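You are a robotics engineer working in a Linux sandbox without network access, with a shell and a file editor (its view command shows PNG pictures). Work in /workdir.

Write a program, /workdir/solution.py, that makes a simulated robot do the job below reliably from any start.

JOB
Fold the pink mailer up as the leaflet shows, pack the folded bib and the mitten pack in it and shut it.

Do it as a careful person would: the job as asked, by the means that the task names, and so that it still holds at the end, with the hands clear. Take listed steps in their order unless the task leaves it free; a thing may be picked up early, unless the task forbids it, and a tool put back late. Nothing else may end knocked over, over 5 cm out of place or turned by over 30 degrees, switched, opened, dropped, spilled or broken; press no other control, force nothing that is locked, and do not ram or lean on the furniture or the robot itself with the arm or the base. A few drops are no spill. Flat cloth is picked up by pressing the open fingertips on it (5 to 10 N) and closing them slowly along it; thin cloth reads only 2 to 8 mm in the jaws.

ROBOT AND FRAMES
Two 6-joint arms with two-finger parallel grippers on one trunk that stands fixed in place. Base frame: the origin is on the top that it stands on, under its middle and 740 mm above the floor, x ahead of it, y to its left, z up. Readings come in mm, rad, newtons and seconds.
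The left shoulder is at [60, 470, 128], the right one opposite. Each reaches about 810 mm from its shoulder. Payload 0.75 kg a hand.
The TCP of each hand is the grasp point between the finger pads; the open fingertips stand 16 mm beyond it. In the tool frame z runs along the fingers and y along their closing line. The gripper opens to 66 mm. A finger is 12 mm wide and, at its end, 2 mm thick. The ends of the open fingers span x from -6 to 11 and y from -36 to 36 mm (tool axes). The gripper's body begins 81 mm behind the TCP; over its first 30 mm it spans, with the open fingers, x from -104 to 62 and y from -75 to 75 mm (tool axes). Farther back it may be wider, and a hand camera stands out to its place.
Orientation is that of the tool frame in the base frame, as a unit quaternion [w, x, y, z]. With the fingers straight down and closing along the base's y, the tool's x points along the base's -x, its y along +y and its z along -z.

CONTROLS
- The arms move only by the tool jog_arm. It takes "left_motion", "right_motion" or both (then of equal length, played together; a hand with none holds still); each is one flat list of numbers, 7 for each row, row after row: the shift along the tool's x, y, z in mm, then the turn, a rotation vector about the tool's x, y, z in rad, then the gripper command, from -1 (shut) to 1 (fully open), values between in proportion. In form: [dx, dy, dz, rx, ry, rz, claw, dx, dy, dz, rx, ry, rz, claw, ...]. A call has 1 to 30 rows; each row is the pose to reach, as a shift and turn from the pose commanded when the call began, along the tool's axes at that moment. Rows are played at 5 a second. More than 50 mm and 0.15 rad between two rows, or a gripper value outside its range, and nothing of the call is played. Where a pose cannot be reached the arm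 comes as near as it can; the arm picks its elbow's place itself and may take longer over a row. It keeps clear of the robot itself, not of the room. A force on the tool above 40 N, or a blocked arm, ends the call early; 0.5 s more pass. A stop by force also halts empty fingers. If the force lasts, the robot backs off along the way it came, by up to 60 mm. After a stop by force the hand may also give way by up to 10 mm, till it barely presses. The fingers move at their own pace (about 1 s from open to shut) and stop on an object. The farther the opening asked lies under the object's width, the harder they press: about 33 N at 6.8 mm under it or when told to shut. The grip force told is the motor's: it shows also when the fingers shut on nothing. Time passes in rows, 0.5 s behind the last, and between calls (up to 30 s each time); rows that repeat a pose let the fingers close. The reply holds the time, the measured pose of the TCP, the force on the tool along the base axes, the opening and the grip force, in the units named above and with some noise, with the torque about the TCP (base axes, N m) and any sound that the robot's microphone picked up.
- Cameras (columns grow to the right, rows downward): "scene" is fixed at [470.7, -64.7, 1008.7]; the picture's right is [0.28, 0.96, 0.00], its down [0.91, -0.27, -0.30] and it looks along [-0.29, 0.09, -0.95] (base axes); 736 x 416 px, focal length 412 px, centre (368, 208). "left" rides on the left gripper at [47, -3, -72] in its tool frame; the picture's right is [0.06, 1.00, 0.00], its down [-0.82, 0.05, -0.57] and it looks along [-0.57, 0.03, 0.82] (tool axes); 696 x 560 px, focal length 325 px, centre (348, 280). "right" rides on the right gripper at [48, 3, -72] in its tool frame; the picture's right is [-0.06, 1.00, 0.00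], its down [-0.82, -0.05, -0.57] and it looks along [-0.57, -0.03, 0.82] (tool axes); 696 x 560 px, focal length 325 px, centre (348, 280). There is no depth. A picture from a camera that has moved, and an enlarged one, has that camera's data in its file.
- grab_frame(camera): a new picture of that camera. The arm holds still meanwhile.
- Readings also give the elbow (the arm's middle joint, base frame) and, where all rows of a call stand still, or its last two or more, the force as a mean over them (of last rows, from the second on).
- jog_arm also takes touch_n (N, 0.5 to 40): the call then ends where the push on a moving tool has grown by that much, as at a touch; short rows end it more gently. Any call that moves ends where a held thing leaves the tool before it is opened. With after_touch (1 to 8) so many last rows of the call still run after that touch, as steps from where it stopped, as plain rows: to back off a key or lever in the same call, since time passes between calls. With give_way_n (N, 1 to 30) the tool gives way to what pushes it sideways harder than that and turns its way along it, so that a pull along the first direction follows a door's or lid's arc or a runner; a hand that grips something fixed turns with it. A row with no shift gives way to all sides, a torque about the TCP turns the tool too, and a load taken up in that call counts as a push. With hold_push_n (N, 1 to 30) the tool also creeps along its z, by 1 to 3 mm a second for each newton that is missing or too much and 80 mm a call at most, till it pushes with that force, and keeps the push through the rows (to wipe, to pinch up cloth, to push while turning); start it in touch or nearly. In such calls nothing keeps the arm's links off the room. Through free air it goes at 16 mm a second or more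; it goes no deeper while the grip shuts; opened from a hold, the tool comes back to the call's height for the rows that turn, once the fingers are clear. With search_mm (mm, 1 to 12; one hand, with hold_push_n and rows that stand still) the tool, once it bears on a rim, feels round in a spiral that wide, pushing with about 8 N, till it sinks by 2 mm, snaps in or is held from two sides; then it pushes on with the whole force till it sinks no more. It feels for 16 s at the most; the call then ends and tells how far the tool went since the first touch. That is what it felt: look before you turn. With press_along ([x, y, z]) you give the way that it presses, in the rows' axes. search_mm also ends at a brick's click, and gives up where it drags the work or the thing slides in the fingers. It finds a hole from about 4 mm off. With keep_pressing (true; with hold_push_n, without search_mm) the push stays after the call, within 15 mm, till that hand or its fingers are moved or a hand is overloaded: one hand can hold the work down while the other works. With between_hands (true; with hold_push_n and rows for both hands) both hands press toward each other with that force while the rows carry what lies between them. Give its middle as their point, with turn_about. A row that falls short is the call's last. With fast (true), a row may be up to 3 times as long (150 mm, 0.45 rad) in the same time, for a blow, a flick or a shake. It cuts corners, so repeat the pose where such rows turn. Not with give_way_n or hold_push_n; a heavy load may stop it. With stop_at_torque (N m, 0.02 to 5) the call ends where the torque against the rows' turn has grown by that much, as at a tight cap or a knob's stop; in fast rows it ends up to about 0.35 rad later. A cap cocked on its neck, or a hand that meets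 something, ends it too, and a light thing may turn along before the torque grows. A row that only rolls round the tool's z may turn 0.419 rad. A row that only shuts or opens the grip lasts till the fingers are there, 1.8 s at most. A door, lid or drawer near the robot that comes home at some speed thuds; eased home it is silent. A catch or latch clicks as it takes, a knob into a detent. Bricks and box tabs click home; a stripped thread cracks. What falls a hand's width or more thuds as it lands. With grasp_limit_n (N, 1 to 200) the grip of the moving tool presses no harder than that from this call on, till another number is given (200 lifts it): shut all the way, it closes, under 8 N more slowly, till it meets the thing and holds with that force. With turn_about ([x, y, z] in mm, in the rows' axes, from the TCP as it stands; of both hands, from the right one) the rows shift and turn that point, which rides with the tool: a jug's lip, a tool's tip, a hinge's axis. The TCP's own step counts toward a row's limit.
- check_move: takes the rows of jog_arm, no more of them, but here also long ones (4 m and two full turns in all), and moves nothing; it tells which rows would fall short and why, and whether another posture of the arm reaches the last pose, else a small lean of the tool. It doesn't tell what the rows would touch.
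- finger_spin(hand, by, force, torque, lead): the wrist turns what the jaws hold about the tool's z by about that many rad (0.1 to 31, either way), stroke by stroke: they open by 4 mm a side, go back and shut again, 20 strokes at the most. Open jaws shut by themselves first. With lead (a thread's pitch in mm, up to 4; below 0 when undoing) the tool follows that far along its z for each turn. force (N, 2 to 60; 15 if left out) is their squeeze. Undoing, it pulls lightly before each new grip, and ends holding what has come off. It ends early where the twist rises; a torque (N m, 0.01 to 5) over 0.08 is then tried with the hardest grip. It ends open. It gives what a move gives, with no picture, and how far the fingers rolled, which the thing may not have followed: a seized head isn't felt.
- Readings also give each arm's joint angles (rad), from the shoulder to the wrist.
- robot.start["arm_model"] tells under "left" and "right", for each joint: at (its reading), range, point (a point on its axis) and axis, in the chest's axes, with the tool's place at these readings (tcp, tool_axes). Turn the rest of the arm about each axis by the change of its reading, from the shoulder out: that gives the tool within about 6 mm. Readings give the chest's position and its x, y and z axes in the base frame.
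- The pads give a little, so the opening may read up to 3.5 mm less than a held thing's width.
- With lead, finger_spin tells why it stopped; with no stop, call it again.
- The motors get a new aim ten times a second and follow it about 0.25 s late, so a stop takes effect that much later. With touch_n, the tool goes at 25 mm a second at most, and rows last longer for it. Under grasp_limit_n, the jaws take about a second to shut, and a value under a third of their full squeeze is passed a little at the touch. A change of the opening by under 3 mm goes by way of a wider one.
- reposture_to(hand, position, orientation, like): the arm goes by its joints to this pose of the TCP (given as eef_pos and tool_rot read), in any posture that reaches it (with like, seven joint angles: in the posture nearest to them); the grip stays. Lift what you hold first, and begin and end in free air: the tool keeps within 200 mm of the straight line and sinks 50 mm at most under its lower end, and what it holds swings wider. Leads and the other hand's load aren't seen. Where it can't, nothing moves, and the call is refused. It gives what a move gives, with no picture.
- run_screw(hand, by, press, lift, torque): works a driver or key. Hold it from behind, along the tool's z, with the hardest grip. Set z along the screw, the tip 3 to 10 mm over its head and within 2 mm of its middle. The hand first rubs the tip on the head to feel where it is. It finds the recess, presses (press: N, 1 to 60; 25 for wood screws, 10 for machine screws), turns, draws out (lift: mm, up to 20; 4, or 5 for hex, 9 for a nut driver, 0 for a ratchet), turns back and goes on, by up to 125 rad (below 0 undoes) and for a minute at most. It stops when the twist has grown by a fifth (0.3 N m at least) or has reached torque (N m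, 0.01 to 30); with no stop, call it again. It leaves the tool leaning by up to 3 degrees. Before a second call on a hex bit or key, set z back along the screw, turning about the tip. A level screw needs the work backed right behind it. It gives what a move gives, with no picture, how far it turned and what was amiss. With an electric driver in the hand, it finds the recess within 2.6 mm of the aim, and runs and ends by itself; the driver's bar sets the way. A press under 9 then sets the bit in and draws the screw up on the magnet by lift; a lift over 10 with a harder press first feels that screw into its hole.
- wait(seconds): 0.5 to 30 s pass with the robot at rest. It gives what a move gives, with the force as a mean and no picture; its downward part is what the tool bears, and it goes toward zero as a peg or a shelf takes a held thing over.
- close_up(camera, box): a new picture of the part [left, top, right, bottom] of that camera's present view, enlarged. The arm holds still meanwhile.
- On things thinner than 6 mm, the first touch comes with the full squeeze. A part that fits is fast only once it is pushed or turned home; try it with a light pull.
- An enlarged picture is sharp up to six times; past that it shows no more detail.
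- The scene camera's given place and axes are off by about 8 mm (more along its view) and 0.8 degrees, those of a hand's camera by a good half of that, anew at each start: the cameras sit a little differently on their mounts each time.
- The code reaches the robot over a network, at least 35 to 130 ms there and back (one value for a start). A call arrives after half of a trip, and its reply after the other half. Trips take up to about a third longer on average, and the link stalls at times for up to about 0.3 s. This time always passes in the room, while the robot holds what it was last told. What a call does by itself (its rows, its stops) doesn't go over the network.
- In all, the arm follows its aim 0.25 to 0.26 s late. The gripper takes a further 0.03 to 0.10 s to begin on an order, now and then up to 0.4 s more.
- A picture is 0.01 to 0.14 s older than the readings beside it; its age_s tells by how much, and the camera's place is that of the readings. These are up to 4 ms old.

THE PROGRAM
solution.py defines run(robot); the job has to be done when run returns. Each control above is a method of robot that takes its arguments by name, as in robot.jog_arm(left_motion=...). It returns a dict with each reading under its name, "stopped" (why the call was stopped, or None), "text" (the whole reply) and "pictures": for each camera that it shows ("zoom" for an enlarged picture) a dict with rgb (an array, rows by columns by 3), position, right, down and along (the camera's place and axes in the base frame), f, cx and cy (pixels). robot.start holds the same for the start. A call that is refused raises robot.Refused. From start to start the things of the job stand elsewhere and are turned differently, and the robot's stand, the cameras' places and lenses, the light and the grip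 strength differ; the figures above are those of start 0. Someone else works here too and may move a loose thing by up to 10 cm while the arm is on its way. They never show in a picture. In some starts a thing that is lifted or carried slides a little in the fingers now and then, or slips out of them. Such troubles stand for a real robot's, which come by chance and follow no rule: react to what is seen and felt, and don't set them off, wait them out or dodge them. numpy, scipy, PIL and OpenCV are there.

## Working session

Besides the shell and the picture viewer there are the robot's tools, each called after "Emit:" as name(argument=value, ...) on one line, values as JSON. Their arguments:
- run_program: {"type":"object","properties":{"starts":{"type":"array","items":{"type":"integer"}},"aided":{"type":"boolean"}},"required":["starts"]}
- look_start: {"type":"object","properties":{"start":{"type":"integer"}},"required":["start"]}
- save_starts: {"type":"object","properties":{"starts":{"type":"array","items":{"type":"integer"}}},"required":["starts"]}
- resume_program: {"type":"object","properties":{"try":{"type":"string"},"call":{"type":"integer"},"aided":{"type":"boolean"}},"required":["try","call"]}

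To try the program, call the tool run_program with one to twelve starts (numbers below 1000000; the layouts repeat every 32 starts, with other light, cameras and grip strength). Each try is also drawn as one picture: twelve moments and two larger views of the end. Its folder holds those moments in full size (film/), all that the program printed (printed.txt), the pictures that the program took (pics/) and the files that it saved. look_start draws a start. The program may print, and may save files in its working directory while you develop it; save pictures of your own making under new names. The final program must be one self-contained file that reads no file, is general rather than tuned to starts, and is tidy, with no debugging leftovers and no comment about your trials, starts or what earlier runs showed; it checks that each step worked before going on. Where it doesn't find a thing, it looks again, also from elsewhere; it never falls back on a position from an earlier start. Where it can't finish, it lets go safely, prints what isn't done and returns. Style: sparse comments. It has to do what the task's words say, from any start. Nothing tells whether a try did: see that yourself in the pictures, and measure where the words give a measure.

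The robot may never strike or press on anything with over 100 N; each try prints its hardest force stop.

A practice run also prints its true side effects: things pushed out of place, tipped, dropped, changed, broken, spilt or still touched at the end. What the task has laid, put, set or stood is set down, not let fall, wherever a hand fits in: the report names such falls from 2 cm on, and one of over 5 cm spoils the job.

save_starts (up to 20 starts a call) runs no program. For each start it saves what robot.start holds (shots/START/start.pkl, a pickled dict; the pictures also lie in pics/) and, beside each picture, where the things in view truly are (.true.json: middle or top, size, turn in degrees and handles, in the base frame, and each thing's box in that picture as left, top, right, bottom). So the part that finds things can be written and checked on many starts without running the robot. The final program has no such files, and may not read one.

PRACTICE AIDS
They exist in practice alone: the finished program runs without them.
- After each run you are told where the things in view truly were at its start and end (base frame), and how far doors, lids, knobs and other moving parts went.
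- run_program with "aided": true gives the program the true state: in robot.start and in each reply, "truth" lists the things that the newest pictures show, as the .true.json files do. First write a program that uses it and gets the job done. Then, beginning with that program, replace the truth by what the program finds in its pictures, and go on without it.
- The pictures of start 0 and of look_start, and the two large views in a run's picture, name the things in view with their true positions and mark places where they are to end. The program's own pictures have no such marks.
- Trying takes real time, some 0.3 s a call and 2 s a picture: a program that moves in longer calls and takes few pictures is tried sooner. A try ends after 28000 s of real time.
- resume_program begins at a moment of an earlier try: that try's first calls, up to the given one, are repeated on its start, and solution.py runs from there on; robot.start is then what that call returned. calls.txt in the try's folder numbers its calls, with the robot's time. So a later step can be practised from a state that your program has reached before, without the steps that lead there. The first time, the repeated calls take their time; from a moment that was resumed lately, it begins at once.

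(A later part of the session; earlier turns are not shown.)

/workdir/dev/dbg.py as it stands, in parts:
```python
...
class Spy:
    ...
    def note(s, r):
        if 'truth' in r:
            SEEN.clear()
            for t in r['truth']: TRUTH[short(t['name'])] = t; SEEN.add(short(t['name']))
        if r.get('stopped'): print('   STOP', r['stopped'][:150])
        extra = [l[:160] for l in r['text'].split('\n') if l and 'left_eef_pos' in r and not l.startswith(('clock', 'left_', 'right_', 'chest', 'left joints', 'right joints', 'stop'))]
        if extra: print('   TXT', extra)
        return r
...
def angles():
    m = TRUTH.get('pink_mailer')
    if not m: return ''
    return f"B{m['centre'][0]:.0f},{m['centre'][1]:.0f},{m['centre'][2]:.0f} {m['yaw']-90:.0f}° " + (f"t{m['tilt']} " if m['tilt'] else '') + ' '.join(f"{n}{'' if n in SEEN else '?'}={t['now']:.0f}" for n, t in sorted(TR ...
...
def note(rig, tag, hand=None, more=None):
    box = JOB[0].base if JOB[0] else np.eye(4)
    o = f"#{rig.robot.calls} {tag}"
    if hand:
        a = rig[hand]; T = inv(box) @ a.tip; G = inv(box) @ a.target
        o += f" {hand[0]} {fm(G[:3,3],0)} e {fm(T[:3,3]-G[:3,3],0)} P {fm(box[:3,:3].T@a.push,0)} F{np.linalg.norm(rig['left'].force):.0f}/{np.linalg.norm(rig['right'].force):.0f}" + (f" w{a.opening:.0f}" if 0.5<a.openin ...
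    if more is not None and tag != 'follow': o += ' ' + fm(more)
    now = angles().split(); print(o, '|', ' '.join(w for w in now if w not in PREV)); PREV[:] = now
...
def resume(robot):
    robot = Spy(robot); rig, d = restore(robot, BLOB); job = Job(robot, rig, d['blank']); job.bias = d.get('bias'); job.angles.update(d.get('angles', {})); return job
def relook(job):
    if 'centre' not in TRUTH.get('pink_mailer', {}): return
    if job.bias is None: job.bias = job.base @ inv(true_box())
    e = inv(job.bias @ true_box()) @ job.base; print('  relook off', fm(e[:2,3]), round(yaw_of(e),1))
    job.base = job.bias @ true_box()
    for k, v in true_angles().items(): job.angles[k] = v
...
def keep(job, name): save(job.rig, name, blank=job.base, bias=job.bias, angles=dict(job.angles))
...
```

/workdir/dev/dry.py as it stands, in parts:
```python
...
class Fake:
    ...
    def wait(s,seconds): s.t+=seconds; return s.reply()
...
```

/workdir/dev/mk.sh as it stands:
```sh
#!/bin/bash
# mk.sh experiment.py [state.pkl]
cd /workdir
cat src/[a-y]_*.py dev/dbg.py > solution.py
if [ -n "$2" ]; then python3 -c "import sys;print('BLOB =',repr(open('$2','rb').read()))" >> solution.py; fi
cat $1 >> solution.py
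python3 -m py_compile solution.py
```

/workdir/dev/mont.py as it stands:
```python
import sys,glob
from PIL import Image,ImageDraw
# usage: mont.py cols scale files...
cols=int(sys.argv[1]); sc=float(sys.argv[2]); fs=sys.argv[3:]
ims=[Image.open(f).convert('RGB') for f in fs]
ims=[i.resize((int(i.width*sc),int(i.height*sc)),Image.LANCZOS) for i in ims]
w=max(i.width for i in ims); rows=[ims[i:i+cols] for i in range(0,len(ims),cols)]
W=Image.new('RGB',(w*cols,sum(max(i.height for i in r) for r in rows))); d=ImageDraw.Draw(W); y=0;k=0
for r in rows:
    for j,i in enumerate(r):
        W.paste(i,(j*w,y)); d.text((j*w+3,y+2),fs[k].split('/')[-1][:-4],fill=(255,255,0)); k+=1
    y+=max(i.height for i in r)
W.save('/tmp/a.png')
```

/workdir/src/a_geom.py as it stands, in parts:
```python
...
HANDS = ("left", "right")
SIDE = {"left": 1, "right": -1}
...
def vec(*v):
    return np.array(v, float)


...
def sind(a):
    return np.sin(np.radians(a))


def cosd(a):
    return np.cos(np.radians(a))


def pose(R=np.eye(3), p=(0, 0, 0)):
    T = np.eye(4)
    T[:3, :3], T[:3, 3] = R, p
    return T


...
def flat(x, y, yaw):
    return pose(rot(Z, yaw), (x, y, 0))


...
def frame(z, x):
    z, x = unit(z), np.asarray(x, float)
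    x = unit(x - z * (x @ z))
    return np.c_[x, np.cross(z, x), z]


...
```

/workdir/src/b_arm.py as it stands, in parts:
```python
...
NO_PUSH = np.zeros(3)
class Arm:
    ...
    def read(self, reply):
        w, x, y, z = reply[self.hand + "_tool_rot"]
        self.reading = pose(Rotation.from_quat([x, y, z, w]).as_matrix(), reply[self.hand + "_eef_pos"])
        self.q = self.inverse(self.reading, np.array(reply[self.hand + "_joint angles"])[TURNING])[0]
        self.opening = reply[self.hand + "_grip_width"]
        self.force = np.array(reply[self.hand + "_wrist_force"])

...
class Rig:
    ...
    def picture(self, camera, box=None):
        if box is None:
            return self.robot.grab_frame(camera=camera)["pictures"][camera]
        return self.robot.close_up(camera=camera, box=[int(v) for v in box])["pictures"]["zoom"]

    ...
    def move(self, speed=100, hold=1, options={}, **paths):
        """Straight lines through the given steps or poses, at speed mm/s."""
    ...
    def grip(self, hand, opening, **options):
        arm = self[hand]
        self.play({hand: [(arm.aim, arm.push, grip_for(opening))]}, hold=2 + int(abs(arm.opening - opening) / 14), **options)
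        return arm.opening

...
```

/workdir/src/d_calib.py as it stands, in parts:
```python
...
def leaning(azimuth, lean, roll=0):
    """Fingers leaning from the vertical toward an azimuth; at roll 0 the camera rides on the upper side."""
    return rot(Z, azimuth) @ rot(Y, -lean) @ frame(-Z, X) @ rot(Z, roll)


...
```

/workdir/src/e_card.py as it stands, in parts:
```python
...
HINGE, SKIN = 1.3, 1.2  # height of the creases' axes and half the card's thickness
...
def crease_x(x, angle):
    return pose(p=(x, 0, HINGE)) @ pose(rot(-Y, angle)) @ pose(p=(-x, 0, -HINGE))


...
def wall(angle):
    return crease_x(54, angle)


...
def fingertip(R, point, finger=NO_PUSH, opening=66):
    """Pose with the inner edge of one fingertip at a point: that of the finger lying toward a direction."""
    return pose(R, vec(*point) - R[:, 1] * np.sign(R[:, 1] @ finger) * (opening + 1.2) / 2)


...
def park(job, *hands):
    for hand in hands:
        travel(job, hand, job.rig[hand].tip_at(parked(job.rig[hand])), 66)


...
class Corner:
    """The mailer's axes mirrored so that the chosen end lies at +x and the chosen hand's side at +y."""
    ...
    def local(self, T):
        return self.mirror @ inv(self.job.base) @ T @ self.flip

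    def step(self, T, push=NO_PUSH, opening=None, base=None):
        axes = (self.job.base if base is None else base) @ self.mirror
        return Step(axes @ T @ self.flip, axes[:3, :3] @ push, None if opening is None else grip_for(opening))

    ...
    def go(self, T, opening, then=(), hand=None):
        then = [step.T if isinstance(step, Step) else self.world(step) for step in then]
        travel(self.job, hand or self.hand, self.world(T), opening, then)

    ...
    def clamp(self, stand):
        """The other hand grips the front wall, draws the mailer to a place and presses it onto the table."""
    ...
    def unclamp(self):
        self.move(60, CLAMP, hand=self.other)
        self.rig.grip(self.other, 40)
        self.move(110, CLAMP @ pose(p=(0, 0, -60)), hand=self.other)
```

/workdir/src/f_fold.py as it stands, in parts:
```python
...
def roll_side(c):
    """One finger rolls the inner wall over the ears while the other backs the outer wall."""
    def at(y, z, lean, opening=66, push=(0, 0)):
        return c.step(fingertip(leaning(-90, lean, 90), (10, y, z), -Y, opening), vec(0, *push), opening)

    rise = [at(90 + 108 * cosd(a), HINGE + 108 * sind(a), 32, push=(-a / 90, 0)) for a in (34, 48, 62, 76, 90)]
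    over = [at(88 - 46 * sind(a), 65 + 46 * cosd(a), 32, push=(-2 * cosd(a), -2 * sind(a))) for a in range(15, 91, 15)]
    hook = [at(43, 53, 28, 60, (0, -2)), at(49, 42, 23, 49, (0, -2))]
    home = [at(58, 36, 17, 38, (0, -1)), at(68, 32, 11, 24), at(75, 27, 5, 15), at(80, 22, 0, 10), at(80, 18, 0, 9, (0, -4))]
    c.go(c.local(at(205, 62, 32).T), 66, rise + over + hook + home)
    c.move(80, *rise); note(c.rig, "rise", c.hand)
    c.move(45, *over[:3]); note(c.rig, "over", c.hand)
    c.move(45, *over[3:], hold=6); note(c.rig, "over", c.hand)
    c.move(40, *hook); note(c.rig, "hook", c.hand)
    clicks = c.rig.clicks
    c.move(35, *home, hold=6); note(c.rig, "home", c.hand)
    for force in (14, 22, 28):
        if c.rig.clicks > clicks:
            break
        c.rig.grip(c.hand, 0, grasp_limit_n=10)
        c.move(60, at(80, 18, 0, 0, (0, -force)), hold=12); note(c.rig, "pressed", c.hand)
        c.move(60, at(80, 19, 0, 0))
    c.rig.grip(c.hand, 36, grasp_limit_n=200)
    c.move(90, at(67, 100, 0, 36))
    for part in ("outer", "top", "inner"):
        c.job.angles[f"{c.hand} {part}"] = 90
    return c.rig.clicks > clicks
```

Emit:
resume_program(try="031_start4", call=129, aided=true)

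```text
start 4: the program ran to its end; ended at 684 s after 124 calls; force stops 0; side effects: none; picture: runs/045_start4/film.png
truly, at the start (base frame, mm): pink mailer middle [192.0, -13.0, 2.0], turned 92.0 degrees; folded bib middle [209.0, -343.0, 9.0], turned 83.0 degrees; pink mailer inside top [188.0, -13.0, 3.0], turned 92.0 degrees; mitten pack middle [263.0, 398.0, 9.0], turned 37.0 degrees; pink mailer left front ear middle [280.0, -119.0, 2.0], turned to -0.0 degrees (shut 90.0, open 0.0); pink mailer front wall middle [277.0, -10.0, 2.0], turned to 0.0 degrees (shut 90.0, open 0.0); pink mailer left outer wall middle [197.0, -133.0, 2.0], turned to -0.0 degrees (shut 90.0, open 0.0); pink mailer left wall top middle [198.0, -168.0, 2.0], turned to 0.0 degrees (shut 90.0, open 0.0); pink mailer left inner wall middle [199.0, -202.0, 2.0], turned to 0.0 degrees (shut 90.0, open 0.0); pink mailer right front ear middle [272.0, 99.0, 2.0], turned to -0.0 degrees (shut 90.0, open 0.0); pink mailer right wall top middle [186.0, 141.0, 2.0], turned to 0.0 degrees (shut 90.0, open 0.0); pink mailer right outer wall middle [188.0, 107.0, 2.0], turned to -0.0 degrees (shut 90.0, open 0.0); pink mailer right inner wall middle [185.0, 176.0, 2.0], turned to 0.0 degrees (shut 90.0, open 0.0); pink mailer left back ear middle [112.0, -125.0, 2.0], turned to 0.0 degrees (shut 90.0, open 0.0); pink mailer back wall middle [107.0, -17.0, 2.0], turned to -0.0 degrees (shut 90.0, open 0.0); pink mailer right back ear middle [104.0, 92.0, 2.0], turned to 0.0 degrees (shut 90.0, open 0.0)
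truly, at the end (base frame, mm): pink mailer middle [215.0, 0.0, 2.0], turned 96.0 degrees; folded bib middle [209.0, -343.0, 9.0], turned 83.0 degrees; pink mailer inside top [211.0, -1.0, 3.0], turned 96.0 degrees; mitten pack middle [263.0, 398.0, 9.0], turned 37.0 degrees; pink mailer left lid wing middle [158.0, -107.0, 116.0], turned to 1.0 degrees (shut 90.0, open 0.0); pink mailer left wall top middle [225.0, -85.0, 65.0], turned to 75.9 degrees (shut 90.0, open 0.0); pink mailer right lid wing middle [136.0, 92.0, 116.0], turned to 1.1 degrees (shut 90.0, open 0.0); pink mailer right wall top middle [206.0, 84.0, 66.0], turned to 73.8 degrees (shut 90.0, open 0.0); pink mailer right front ear middle [236.0, 88.0, 31.0], turned to 89.5 degrees (shut 90.0, open 0.0); pink mailer left inner wall middle [224.0, -81.0, 35.0], turned to 103.3 degrees (shut 90.0, open 0.0); pink mailer right outer wall middle [206.0, 88.0, 33.0], turned to 89.8 degrees (shut 90.0, open 0.0); pink mailer right inner wall middle [206.0, 81.0, 35.0], turned to 105.3 degrees (shut 90.0, open 0.0); pink mailer tuck flap middle [136.0, -9.0, 195.0], turned to -0.0 degrees (shut 90.0, open 0.0); pink mailer lid middle [146.0, -8.0, 116.0], turned to -0.4 degrees (shut 90.0, open 0.0)
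truly, parts that move: pink mailer left front ear turns from 90 (shut) to 0 (open) degrees: -0 at the start, -7.5 to 158.3 on the way, 89.5 at the end; pink mailer front wall turns from 90 (shut) to 0 (open) degrees: 0 at the start, 0 to 91.2 on the way, 90.6 at the end; pink mailer left outer wall turns from 90 (shut) to 0 (open) degrees: -0 at the start, -0 to 90.5 on the way, 89.7 at the end; pink mailer left wall top turns from 90 (shut) to 0 (open) degrees: 0 at the start, 0 to 87.8 on the way, 75.9 at the end; pink mailer left inner wall turns from 90 (shut) to 0 (open) degrees: 0 at the start, 0 to 107.2 on the way, 103.3 at the end; pink mailer right front ear turns from 90 (shut) to 0 (open) degrees: -0 at the start, -0 to 158.7 on the way, 89.5 at the end; pink mailer right wall top turns from 90 (shut) to 0 (open) degrees: 0 at the start, 0 to 84.2 on the way, 73.8 at the end; pink mailer right outer wall turns from 90 (shut) to 0 (open) degrees: -0 at the start, -0 to 90.5 on the way, 89.8 at the end
inner=1 Rlid_wing?=1 Router=44 Rtop=1
  relook off -1.0,-0.1 1.0
#69 rise l 10,118,91 e 0,-1,1 P 0,-1,0 F5/9 | Rinner=3 Rlid_wing=1 Router=89 Rtop=3
#70 over l 10,84,80 e 1,1,0 P 0,-1,-1 F6/9 | Rinner=13 Router=90 Rtop=34
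#71 over l 10,70,47 e 1,1,-1 P 0,0,-2 F3/9 | Rinner=18 Rtop=77
#72 hook l 10,72,32 e 0,-1,0 P 0,0,-2 F5/9 w49 | Rback_ear=90 Rinner=42 Router=88 Rtop=84 back=82
#73 home l 10,85,18 e 0,-3,10 P 0,0,-4 F21/9 w16 | Rback_ear=92 Rfront_ear=90 Rinner=92 Router=90 Rtop=77
#75 pressed l 10,81,18 e 0,5,-6 P 0,0,-14 F10/8 w10 | Rback_ear=90 Rinner=110 Rtop=69
#78 pressed l 10,81,18 e -2,5,-12 P 0,0,-22 F11/8 w9 | B214,-4,2 -7° Rinner=106 Rtop=75
#82 pressed l 10,81,18 e -3,5,-16 P 0,0,-28 F12/8 w9 | B213,-4,2 Rinner=104 Rtop=76
False
  relook off 2.1,-0.7 -1.0
#90 free | B213,-1,2 Lfront_ear=92 Llid_wing=1 Rinner=105 Rtop=74 back?=82 front?=90
  relook off 0.2,-2.0 0.0
saved aleft1 at call 90
#93 clamped l 54,30,32 e 0,0,0 P 0,0,0 F4/2 w2 | B212,-1,2 Llid_wing?=1 back=82 front=90
#94 stand l 54,30,32 e -2,2,0 P 0,0,-7 F4/1 w2 | B216,2,2 6° Louter=0
  relook off 1.7,-2.3 -0.2
#96 lifted l 56,33,45 e 0,0,0 P 0,0,0 F6/4 w2 | B216,3,12 t6 Lback_ear?=93 Rlid_wing?=1 front=82
#98 under r 20,-173,67 e -1,0,0 P 0,0,1 F10/5 | B217,2,2 7° Lback_ear=93 Linner=6 Louter=16 Ltop=7 front=90
#99 raised r 20,-59,124 e 0,1,0 P 0,1,0 F10/6 | Lback_ear?=93 Llid_wing=1 Louter=86 Ltop=6 back?=82
#100 off r 20,-226,74 e 1,0,1 P 0,0,0 F10/5 | Linner=1 Llid_wing?=1 Louter=44 Ltop=1 back=82
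  relook off -1.0,0.1 -1.0
#102 rise r 10,-118,91 e -1,1,0 P 0,1,0 F9/6 | Lback_ear=93 Linner=3 Llid_wing=1 Louter=88 Ltop=3 back?=82
#103 over r 10,-84,80 e 0,0,0 P 0,1,-1 F10/6 | Linner=13 Louter=90 Ltop=33
#104 over r 10,-70,47 e 0,-1,-2 P 0,0,-2 F10/2 | Linner=12 Louter=89 Ltop=84
#105 hook r 10,-72,32 e 0,1,0 P 0,0,-2 F10/4 w49 | Lback_ear=89 Linner=39 Llid_wing?=1 Louter=88 Ltop=88 back=83
#106 home r 10,-85,18 e -1,4,11 P 0,0,-4 F10/22 w18 | Lback_ear=90 Lfront_ear=89 Linner=80 Llid_wing=1 Louter=89 Ltop=86 back?=83
#108 pressed r 10,-81,18 e 0,1,2 P 0,0,-14 F10/17 w20 | Lback_ear=89 Lfront_ear=90 Linner=83 Llid_wing?=1 Ltop=84 back=83
#111 pressed r 10,-81,18 e -4,-5,-16 P 0,0,-22 F8/6 w9 | B216,1,2 Lback_ear=90 Linner=107 Louter=90 Ltop=73
#115 pressed r 10,-81,18 e -5,-6,-16 P 0,0,-28 F8/15 w9 | 6° Linner=104 Ltop=76
False
  relook off 2.1,0.8 1.0
#123 free | B215,0,2 Linner=103 Llid_wing=1 Rlid_wing=1 back?=82 front?=91
  relook off 0.1,1.0 -0.0
saved aright1 at call 123
```

```bash
cd /workdir; head -32 runs/045_start4/printed.txt | cut -c1-170
```

```text
   TXT ['taken']
  restore left 0.3
  restore right 0.6
  relook off 3.3,-1.5 2.0
#4 clamped l 54,30,32 e 0,-2,0 P 0,0,0 F4/2 w2 | B209,-4,2 -9° Lback_ear=-10 Lfront_ear=-8 Rback_ear=-2 Rfront_ear=4 Rtop=0 back=78 front=90
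#5 stand l 54,30,32 e -2,1,0 P 0,0,-7 F4/1 w2 | B215,1,2 6°
  relook off 2.8,-1.4 -0.2
#12 squeezed r 49,-64,31 e -3,0,-1 P 0,0,0 F5/2 w12 | B212,3,2 5° Lfront_ear=158 Rfront_ear=3
#15 done | Lfront_ear=93
  relook off 2.8,-2.3 1.0
#17 flip r -114,-150,162 e 0,0,0 P 0,0,0 F3/4 -0.2,0.3,-0.1,1.7,0.4,-1.9 | 
#24 squeezed r -51,-64,32 e 1,0,1 P 0,0,0 F3/2 w11 | B212,4,2 Lback_ear=160 Llid_wing=1 back=88
#27 done | B213,3,2 6° Lback_ear=94 back=84
  relook off -1.0,0.1 -1.0
#32 flip r 39,-410,227 e 1,0,0 P 0,0,0 F3/4 w42 0.6,0.3,0.2,-1.0,-1.2,0.2 | B212,3,2 Router=0 back?=83 front?=84
#33 free | 
  relook off 1.0,-0.1 -0.0
saved aright0 at call 33
#36 clamped r 54,-30,32 e 0,2,0 P 0,0,0 F2/4 w2 | B211,4,2 back=82 front=90
#37 stand r 54,-30,32 e -2,0,0 P 0,0,-7 F1/7 w2 | B216,-1,2 -6° back=81
  relook off 1.8,1.1 -0.2
#44 squeezed l 49,64,31 e -3,-1,0 P 0,0,0 F3/4 w12 | B213,-4,2 -5° Llid_wing?=1 Rfront_ear=159
#47 done | -6° Rfront_ear=93
  relook off 2.7,3.3 0.0
#49 flip l -113,150,162 e 1,0,0 P 0,0,0 F4/3 0.0,0.2,-0.3,0.5,1.0,-0.2 | Lback_ear=93 Llid_wing=1
#56 squeezed l -51,64,32 e 1,0,1 P 0,0,0 F2/4 w10 | B214,-4,2 Llid_wing?=1 Rback_ear=161 Rlid_wing=1 back=88
#59 done | -7° Rback_ear=94 back=84
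  relook off -1.0,-0.1 1.0
#60 flip l 21,229,168 e 0,0,0 P 0,0,0 F3/3 w42 0.2,0.0,0.2,-1.2,-1.0,0.3 | Llid_wing=1 Rlid_wing?=1
#63 lifted r 56,-33,45 e 1,0,1 P 0,0,0 F3/6 w2 | B215,-6,14 t6 Llid_wing?=1 Louter=3 back=82 front=82
#65 under l 20,173,67 e -1,0,0 P 0,0,1 F6/8 | B215,-4,2 -8° Louter=1 Rinner=6 Rlid_wing=1 Router=17 Rtop=7 back=81 front=90
#66 raised l 20,59,124 e 0,-1,1 P 0,-1,0 F6/8 | Rinner=5 Router=87 Rtop=6
```

```bash
cd /workdir; cat >> src/f_fold.py <<'E'


def seat_side(c):
    """Press on the rolled wall's top till its tabs click into the floor."""
    top, clicks = pose(leaning(-90, 0, 180), (10, 83, 67)), c.rig.clicks
    c.go(pose(p=(0, 0, 30)) @ top, 30, [top])
    c.move(50, top)
    for force in (8, 14, 20, 26):
        c.move(60, c.step(top, -force * Z), hold=6); note(c.rig, "pressed", c.hand)
        if c.rig.clicks >= clicks + 2 and force > 15:
            break
    c.move(90, top, pose(p=(0, 0, 40)) @ top)
    return c.rig.clicks > clicks
E
cat > dev/e29.py <<'E'
def run(robot):
    job=resume(robot); rig=job.rig; rig.picture('scene'); relook(job)
    for hand in HANDS:
        c=Corner(job,hand,1); print(seat_side(c)); park(job,hand); note(rig,'free'); relook(job)
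    keep(job,'a7')
    rig.picture('scene')
    for hand in HANDS:
        c=Corner(job,hand,1)
        for i,(T) in enumerate([pose(leaning(-90,35,180),(0,90,150)), pose(leaning(-120,25,90),(70,70,170))]):
            c.go(T,66); rig.picture(hand)
        park(job,hand)
E
dev/mk.sh dev/e29.py runs/045_start4/aright1.pkl; LIM=8 python3 dev/dry.py | grep -E "TIGHT|^#.*(swing|move)|limit|j5|hand/|pole|table|dry|rror|Fail"; tail -2 runs/045_start4/calls.txt
```

```text
dry ok 22 moves 73 s
252 683.8 s jog_arm
253 683.9 s grab_frame
```

Emit:
resume_program(try="045_start4", call=253, aided=true)

```text
start 4: the program ran to its end; ended at 759 s after 27 calls; force stops 0; side effects: none; picture: runs/046_start4/film.png
truly, at the start (base frame, mm): pink mailer middle [192.0, -13.0, 2.0], turned 92.0 degrees; folded bib middle [209.0, -343.0, 9.0], turned 83.0 degrees; pink mailer inside top [188.0, -13.0, 3.0], turned 92.0 degrees; mitten pack middle [263.0, 398.0, 9.0], turned 37.0 degrees; pink mailer left front ear middle [280.0, -119.0, 2.0], turned to -0.0 degrees (shut 90.0, open 0.0); pink mailer front wall middle [277.0, -10.0, 2.0], turned to 0.0 degrees (shut 90.0, open 0.0); pink mailer left outer wall middle [197.0, -133.0, 2.0], turned to -0.0 degrees (shut 90.0, open 0.0); pink mailer left wall top middle [198.0, -168.0, 2.0], turned to 0.0 degrees (shut 90.0, open 0.0); pink mailer left inner wall middle [199.0, -202.0, 2.0], turned to 0.0 degrees (shut 90.0, open 0.0); pink mailer right front ear middle [272.0, 99.0, 2.0], turned to -0.0 degrees (shut 90.0, open 0.0); pink mailer right wall top middle [186.0, 141.0, 2.0], turned to 0.0 degrees (shut 90.0, open 0.0); pink mailer right outer wall middle [188.0, 107.0, 2.0], turned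 to -0.0 degrees (shut 90.0, open 0.0); pink mailer right inner wall middle [185.0, 176.0, 2.0], turned to 0.0 degrees (shut 90.0, open 0.0); pink mailer left back ear middle [112.0, -125.0, 2.0], turned to 0.0 degrees (shut 90.0, open 0.0); pink mailer back wall middle [107.0, -17.0, 2.0], turned to -0.0 degrees (shut 90.0, open 0.0); pink mailer right back ear middle [104.0, 92.0, 2.0], turned to 0.0 degrees (shut 90.0, open 0.0)
truly, at the end (base frame, mm): pink mailer middle [216.0, -2.0, 2.0], turned 96.0 degrees; folded bib middle [209.0, -343.0, 9.0], turned 83.0 degrees; pink mailer inside top [212.0, -2.0, 3.0], turned 96.0 degrees; mitten pack middle [263.0, 398.0, 9.0], turned 37.0 degrees; pink mailer left lid wing middle [162.0, -109.0, 117.0], turned to 1.0 degrees (shut 90.0, open 0.0); pink mailer left wall top middle [226.0, -86.0, 65.0], turned to 89.4 degrees (shut 90.0, open 0.0); pink mailer right lid wing middle [140.0, 91.0, 117.0], turned to 1.1 degrees (shut 90.0, open 0.0); pink mailer right wall top middle [207.0, 83.0, 65.0], turned to 87.2 degrees (shut 90.0, open 0.0); pink mailer left outer wall middle [226.0, -90.0, 33.0], turned to 89.6 degrees (shut 90.0, open 0.0); pink mailer left front ear middle [255.0, -83.0, 31.0], turned to 89.5 degrees (shut 90.0, open 0.0); pink mailer left inner wall middle [225.0, -83.0, 34.0], turned to 90.0 degrees (shut 90.0, open 0.0); pink mailer right outer wall middle [207.0, 86.0, 33.0], turned to 89.6 degrees (shut 90.0, open 0.0); pink mailer left back ear middle [192.0, -90.0, 34.0], turned to 89.5 degrees (shut 90.0, open 0.0); pink mailer right inner wall middle [207.0, 79.0, 34.0], turned to 92.2 degrees (shut 90.0, open 0.0); pink mailer tuck flap middle [142.0, -10.0, 196.0], turned to -0.0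 degrees (shut 90.0, open 0.0); pink mailer lid middle [150.0, -9.0, 116.0], turned to -0.3 degrees (shut 90.0, open 0.0)
truly, parts that move: pink mailer left front ear turns from 90 (shut) to 0 (open) degrees: -0 at the start, -7.5 to 158.3 on the way, 89.5 at the end; pink mailer front wall turns from 90 (shut) to 0 (open) degrees: 0 at the start, 0 to 91.2 on the way, 91.2 at the end; pink mailer left outer wall turns from 90 (shut) to 0 (open) degrees: -0 at the start, -0 to 90.5 on the way, 89.6 at the end; pink mailer left wall top turns from 90 (shut) to 0 (open) degrees: 0 at the start, 0 to 90.3 on the way, 89.4 at the end; pink mailer left inner wall turns from 90 (shut) to 0 (open) degrees: 0 at the start, 0 to 106.8 on the way, 90 at the end; pink mailer right front ear turns from 90 (shut) to 0 (open) degrees: -0 at the start, -0 to 159.1 on the way, 89.5 at the end; pink mailer right wall top turns from 90 (shut) to 0 (open) degrees: 0 at the start, 0 to 88.1 on the way, 87.2 at the end; pink mailer right outer wall turns from 90 (shut) to 0 (open) degrees: -0 at the start, -0 to 90.5 on the way, 89.6 at the end
   TXT ['taken']
  restore left 0.7
  restore right 0.3
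  relook off -1.8,2.2 -0.0
   TXT ['heard: click, click']
#4 pressed l 10,83,67 e 0,0,-1 P 0,0,-8 F13/3 w30 | B217,-2,2 6° Lfront_ear=90 Linner=100 Llid_wing?=1 Louter?=90 Ltop=80 Rfront_ear=90 Rinner=98 Rlid_wing=1 Router=90 Rtop=81 back=83 front=91
#5 pressed l 10,83,67 e 0,0,-1 P 0,0,-14 F16/3 w30 | Rinner=95 Rtop=85
#6 pressed l 10,83,67 e 0,1,-2 P 0,0,-20 F21/3 w30 | B217,-2,3 t1 Rinner=92 Rtop=88 back=84
True
#8 free | B217,-1,2 Llid_wing=1 Louter=90 Rtop=87 back?=84 front?=91
  relook off -0.1,-1.0 -0.0
#11 pressed r 10,-83,67 e -1,0,-1 P 0,0,-8 F3/13 w30 | Rlid_wing?=1 Router?=90 back=84 front=91
#12 pressed r 10,-83,67 e -1,0,-2 P 0,0,-14 F2/16 w30 | Linner=93 Ltop=87
#13 pressed r 10,-83,67 e -1,-1,-2 P 0,0,-20 F2/21 w30 | Linner=91 Ltop=89
#14 pressed r 10,-83,67 e -1,-1,-2 P 0,0,-26 F2/25 w30 | B216,-2,3 t1 Linner=90 Ltop=90
False
#16 free | B216,-2,2 Ltop=89 Rlid_wing=1 Router=90 back?=84 front?=91
  relook off 1.1,0.9 -0.0
saved a7 at call 16
```

```bash
cd /workdir; ls runs/046_start4/pics | grep png; tail -1 runs/046_start4/calls.txt; python3 dev/mont.py 2 0.8 runs/046_start4/pics/*left.png runs/046_start4/pics/*right.png
```

```text
306_scene.png
307_scene.png
324_scene.png
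326_left.png
328_left.png
331_right.png
333_right.png
280 758.6 s jog_arm
```

View /tmp/a.png

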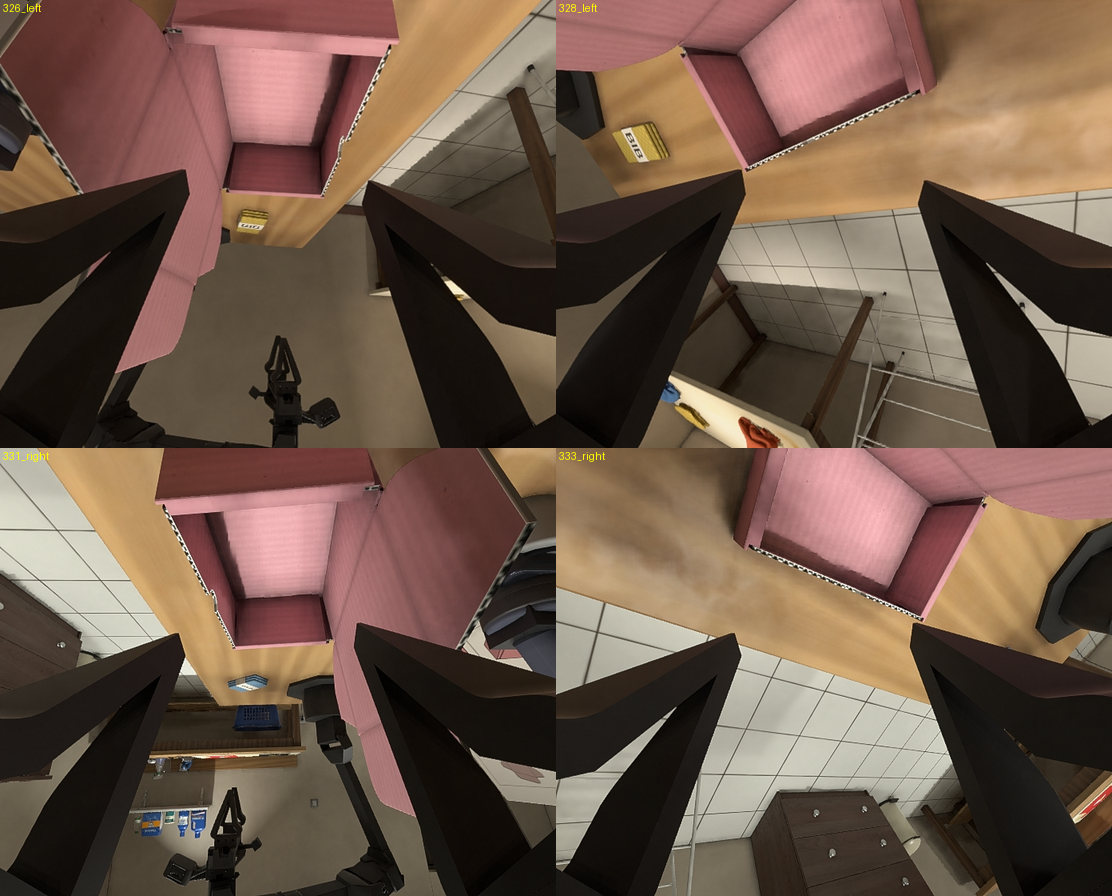

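```bash
cd /workdir; python3 - <<'E'
s=open('src/f_fold.py').read()
i=s.index("    home = [at(58, 36"); j=s.index("def seat_side")
s=s[:i]+'''    # The tabs ride up on the floor before they reach their slots.
    home = [at(56, 32, 17, 40, (0, -1)), at(64, 27, 12, 29), at(71, 28, 7, 20), at(77, 30, 3, 13), at(80, 31, 0, 9)]
    c.go(c.local(at(205, 62, 32).T), 66, rise + over + hook + home)
    c.move(80, *rise)
    c.move(45, *over, hold=5); note(c.rig, "over", c.hand)
    c.move(35, *hook, *home, hold=3); note(c.rig, "home", c.hand)
    c.rig.grip(c.hand, 0, grasp_limit_n=15)
    c.move(60, at(80.5, 30, 0, 9), at(80.5, 30, 0, 9, (0, -16)), hold=5); note(c.rig, "pressed", c.hand)
    c.move(60, at(80.5, 30, 0, 9))
    c.rig.grip(c.hand, 30, grasp_limit_n=200)
    c.move(90, at(70, 95, 0, 30))
    for part in ("outer", "top", "inner"):
        c.job.angles[f"{c.hand} {part}"] = 90


'''+s[j:]
s=s.replace("    c.move(60, at(80.5, 30, 0, 9), at(80.5, 30, 0, 9, (0, -16)), hold=5)","    c.move(60, at(85, 30, 0, 0, (0, -16)), hold=5)").replace("    c.move(60, at(80.5, 30, 0, 9))","    c.move(60, at(85, 30, 0, 0))")
s+='''

def lid_of(c):
    return wall(c.job.angles["back"]) @ crease_x(116.7, c.job.angles["lid"])


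def crease_flap(c, top=104):
    """Pinch the tuck flap by its side and turn it about its crease."""
    def at(angle):
        return lid_of(c) @ crease_x(222.5, angle) @ pose(frame(-Y, -X), (258, 48, HINGE))

    start, rest = c.job.angles["flap"], 0.6 * (top - 10)
    c.go(at(start) @ pose(p=(0, 0, -50)), 50, [at(start), at(top / 2), at(top)])
    c.move(90, at(start))
    c.rig.grip(c.hand, 0); note(c.rig, "pinched", c.hand)
    c.move(70, *map(at, np.linspace(start, top, 8)), hold=15); note(c.rig, "turned", c.hand)
    c.move(70, *map(at, np.linspace(top, rest, 4)))
    c.rig.grip(c.hand, 30)
    c.move(100, at(rest) @ pose(p=(0, 0, -95)))
    c.job.angles["flap"] = rest


def fold_wing(c):
    """One finger sweeps a wing round its crease, then both squeeze it against the lid."""
    lid, R = lid_of(c), frame((-sind(15), -cosd(15), 0), -X)

    def at(y, depth, push=NO_PUSH):
        return c.step(lid @ fingertip(R, (168, y, depth), Z), lid[:3, :3] @ push)

    def straddle(opening):
        return lid @ pose(R, (168, 56, opening / 2 + 0.5))

    # The lid gives way at first, and comes back as the push turns.
    sweep = [at(121, 12, 1.5 * Z), at(119, 32, 2.5 * Z), at(110, 44, vec(0, -1.5, 2)), at(96, 48, vec(0, -2, 1)),
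             at(80, 46, vec(0, -2.5, 0)), at(66, 41, vec(0, -2.5, -1)), at(56, 35, vec(0, -2, -1.5))]
    c.go(c.local(at(121, -22).T) @ pose(p=(0, 0, -35)), 66, [at(121, -22), straddle(11)])
    c.move(70, at(121, -22), at(121, -4))
    for step in sweep:
        c.move(35, step); note(c.rig, "sweep", c.hand)
    c.move(50, straddle(11))
    c.rig.grip(c.hand, 11)
    c.job.robot.wait(seconds=4)
    note(c.rig, "squeezed", c.hand)
    c.rig.grip(c.hand, 42)
    c.move(50, straddle(44), straddle(44) @ pose(p=(0, 0, -35)))
    c.move(90, straddle(44) @ pose(p=(0, 0, -85)))
    c.job.angles[c.hand + " wing"] = 92
'''
open('src/f_fold.py','w').write(s)
E
cat > dev/e30.py <<'E'
def stand(hand): return flat(float(os.environ.get('BX',240)),-float(os.environ.get('BY',20))*SIDE[hand],-float(os.environ.get('BYAW',6))*SIDE[hand])
def run(robot):
    job=resume(robot); rig=job.rig; rig.picture('scene'); relook(job)
    for hand in HANDS:
        c=Corner(job,hand,1); b=Corner(job,hand,-1)
        c.clamp(stand(hand)); note(rig,'stand',c.other); relook(job)
        if hand=='left': crease_flap(b); note(rig,'done'); relook(job)
        fold_wing(b); note(rig,'done'); relook(job)
        c.unclamp(); park(job,'left','right'); note(rig,'free'); relook(job)
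    rig.picture('scene'); keep(job,'a8')
E
dev/mk.sh dev/e30.py runs/046_start4/a7.pkl; for y in "240 20 6" "240 20 -8" "215 0 6"; do set -- $y; echo == $y; BX=$1 BY=$2 BYAW=$3 LIM=5 python3 dev/dry.py | grep -E "TIGHT|^#.*(swing)|limit|j5|hand/|pole|table|flap|dry|rror|Fail"; done
```

```text
== 240 20 6
dry ok 54 moves 117 s
#9 move ['left'] tuck_flap/f+tip:-1 tuck_flap/f+:-0 Rlid_wing/cam:2
#10 move ['left'] tuck_flap/f-:-8 tuck_flap/f-tip:-2 Rlid_wing/cam:-2
#13 move ['left'] Rlid_wing/cam:1 tuck_flap/f-:4
== 240 20 -8
dry ok 55 moves 118 s
#9 move ['left'] tuck_flap/f+tip:-1 tuck_flap/f+:-0 Rlid_wing/cam:2
#10 move ['left'] tuck_flap/f-:-8 tuck_flap/f-tip:-2 Rlid_wing/cam:-2
#13 move ['left'] Rlid_wing/cam:1 tuck_flap/f-:4
== 215 0 6
dry ok 54 moves 117 s
#9 move ['left'] tuck_flap/f+tip:-1 tuck_flap/f+:-0 Rlid_wing/cam:2
#10 move ['left'] tuck_flap/f-:-8 tuck_flap/f-tip:-2 Rlid_wing/cam:-2
#13 move ['left'] Rlid_wing/cam:1 tuck_flap/f-:4
```

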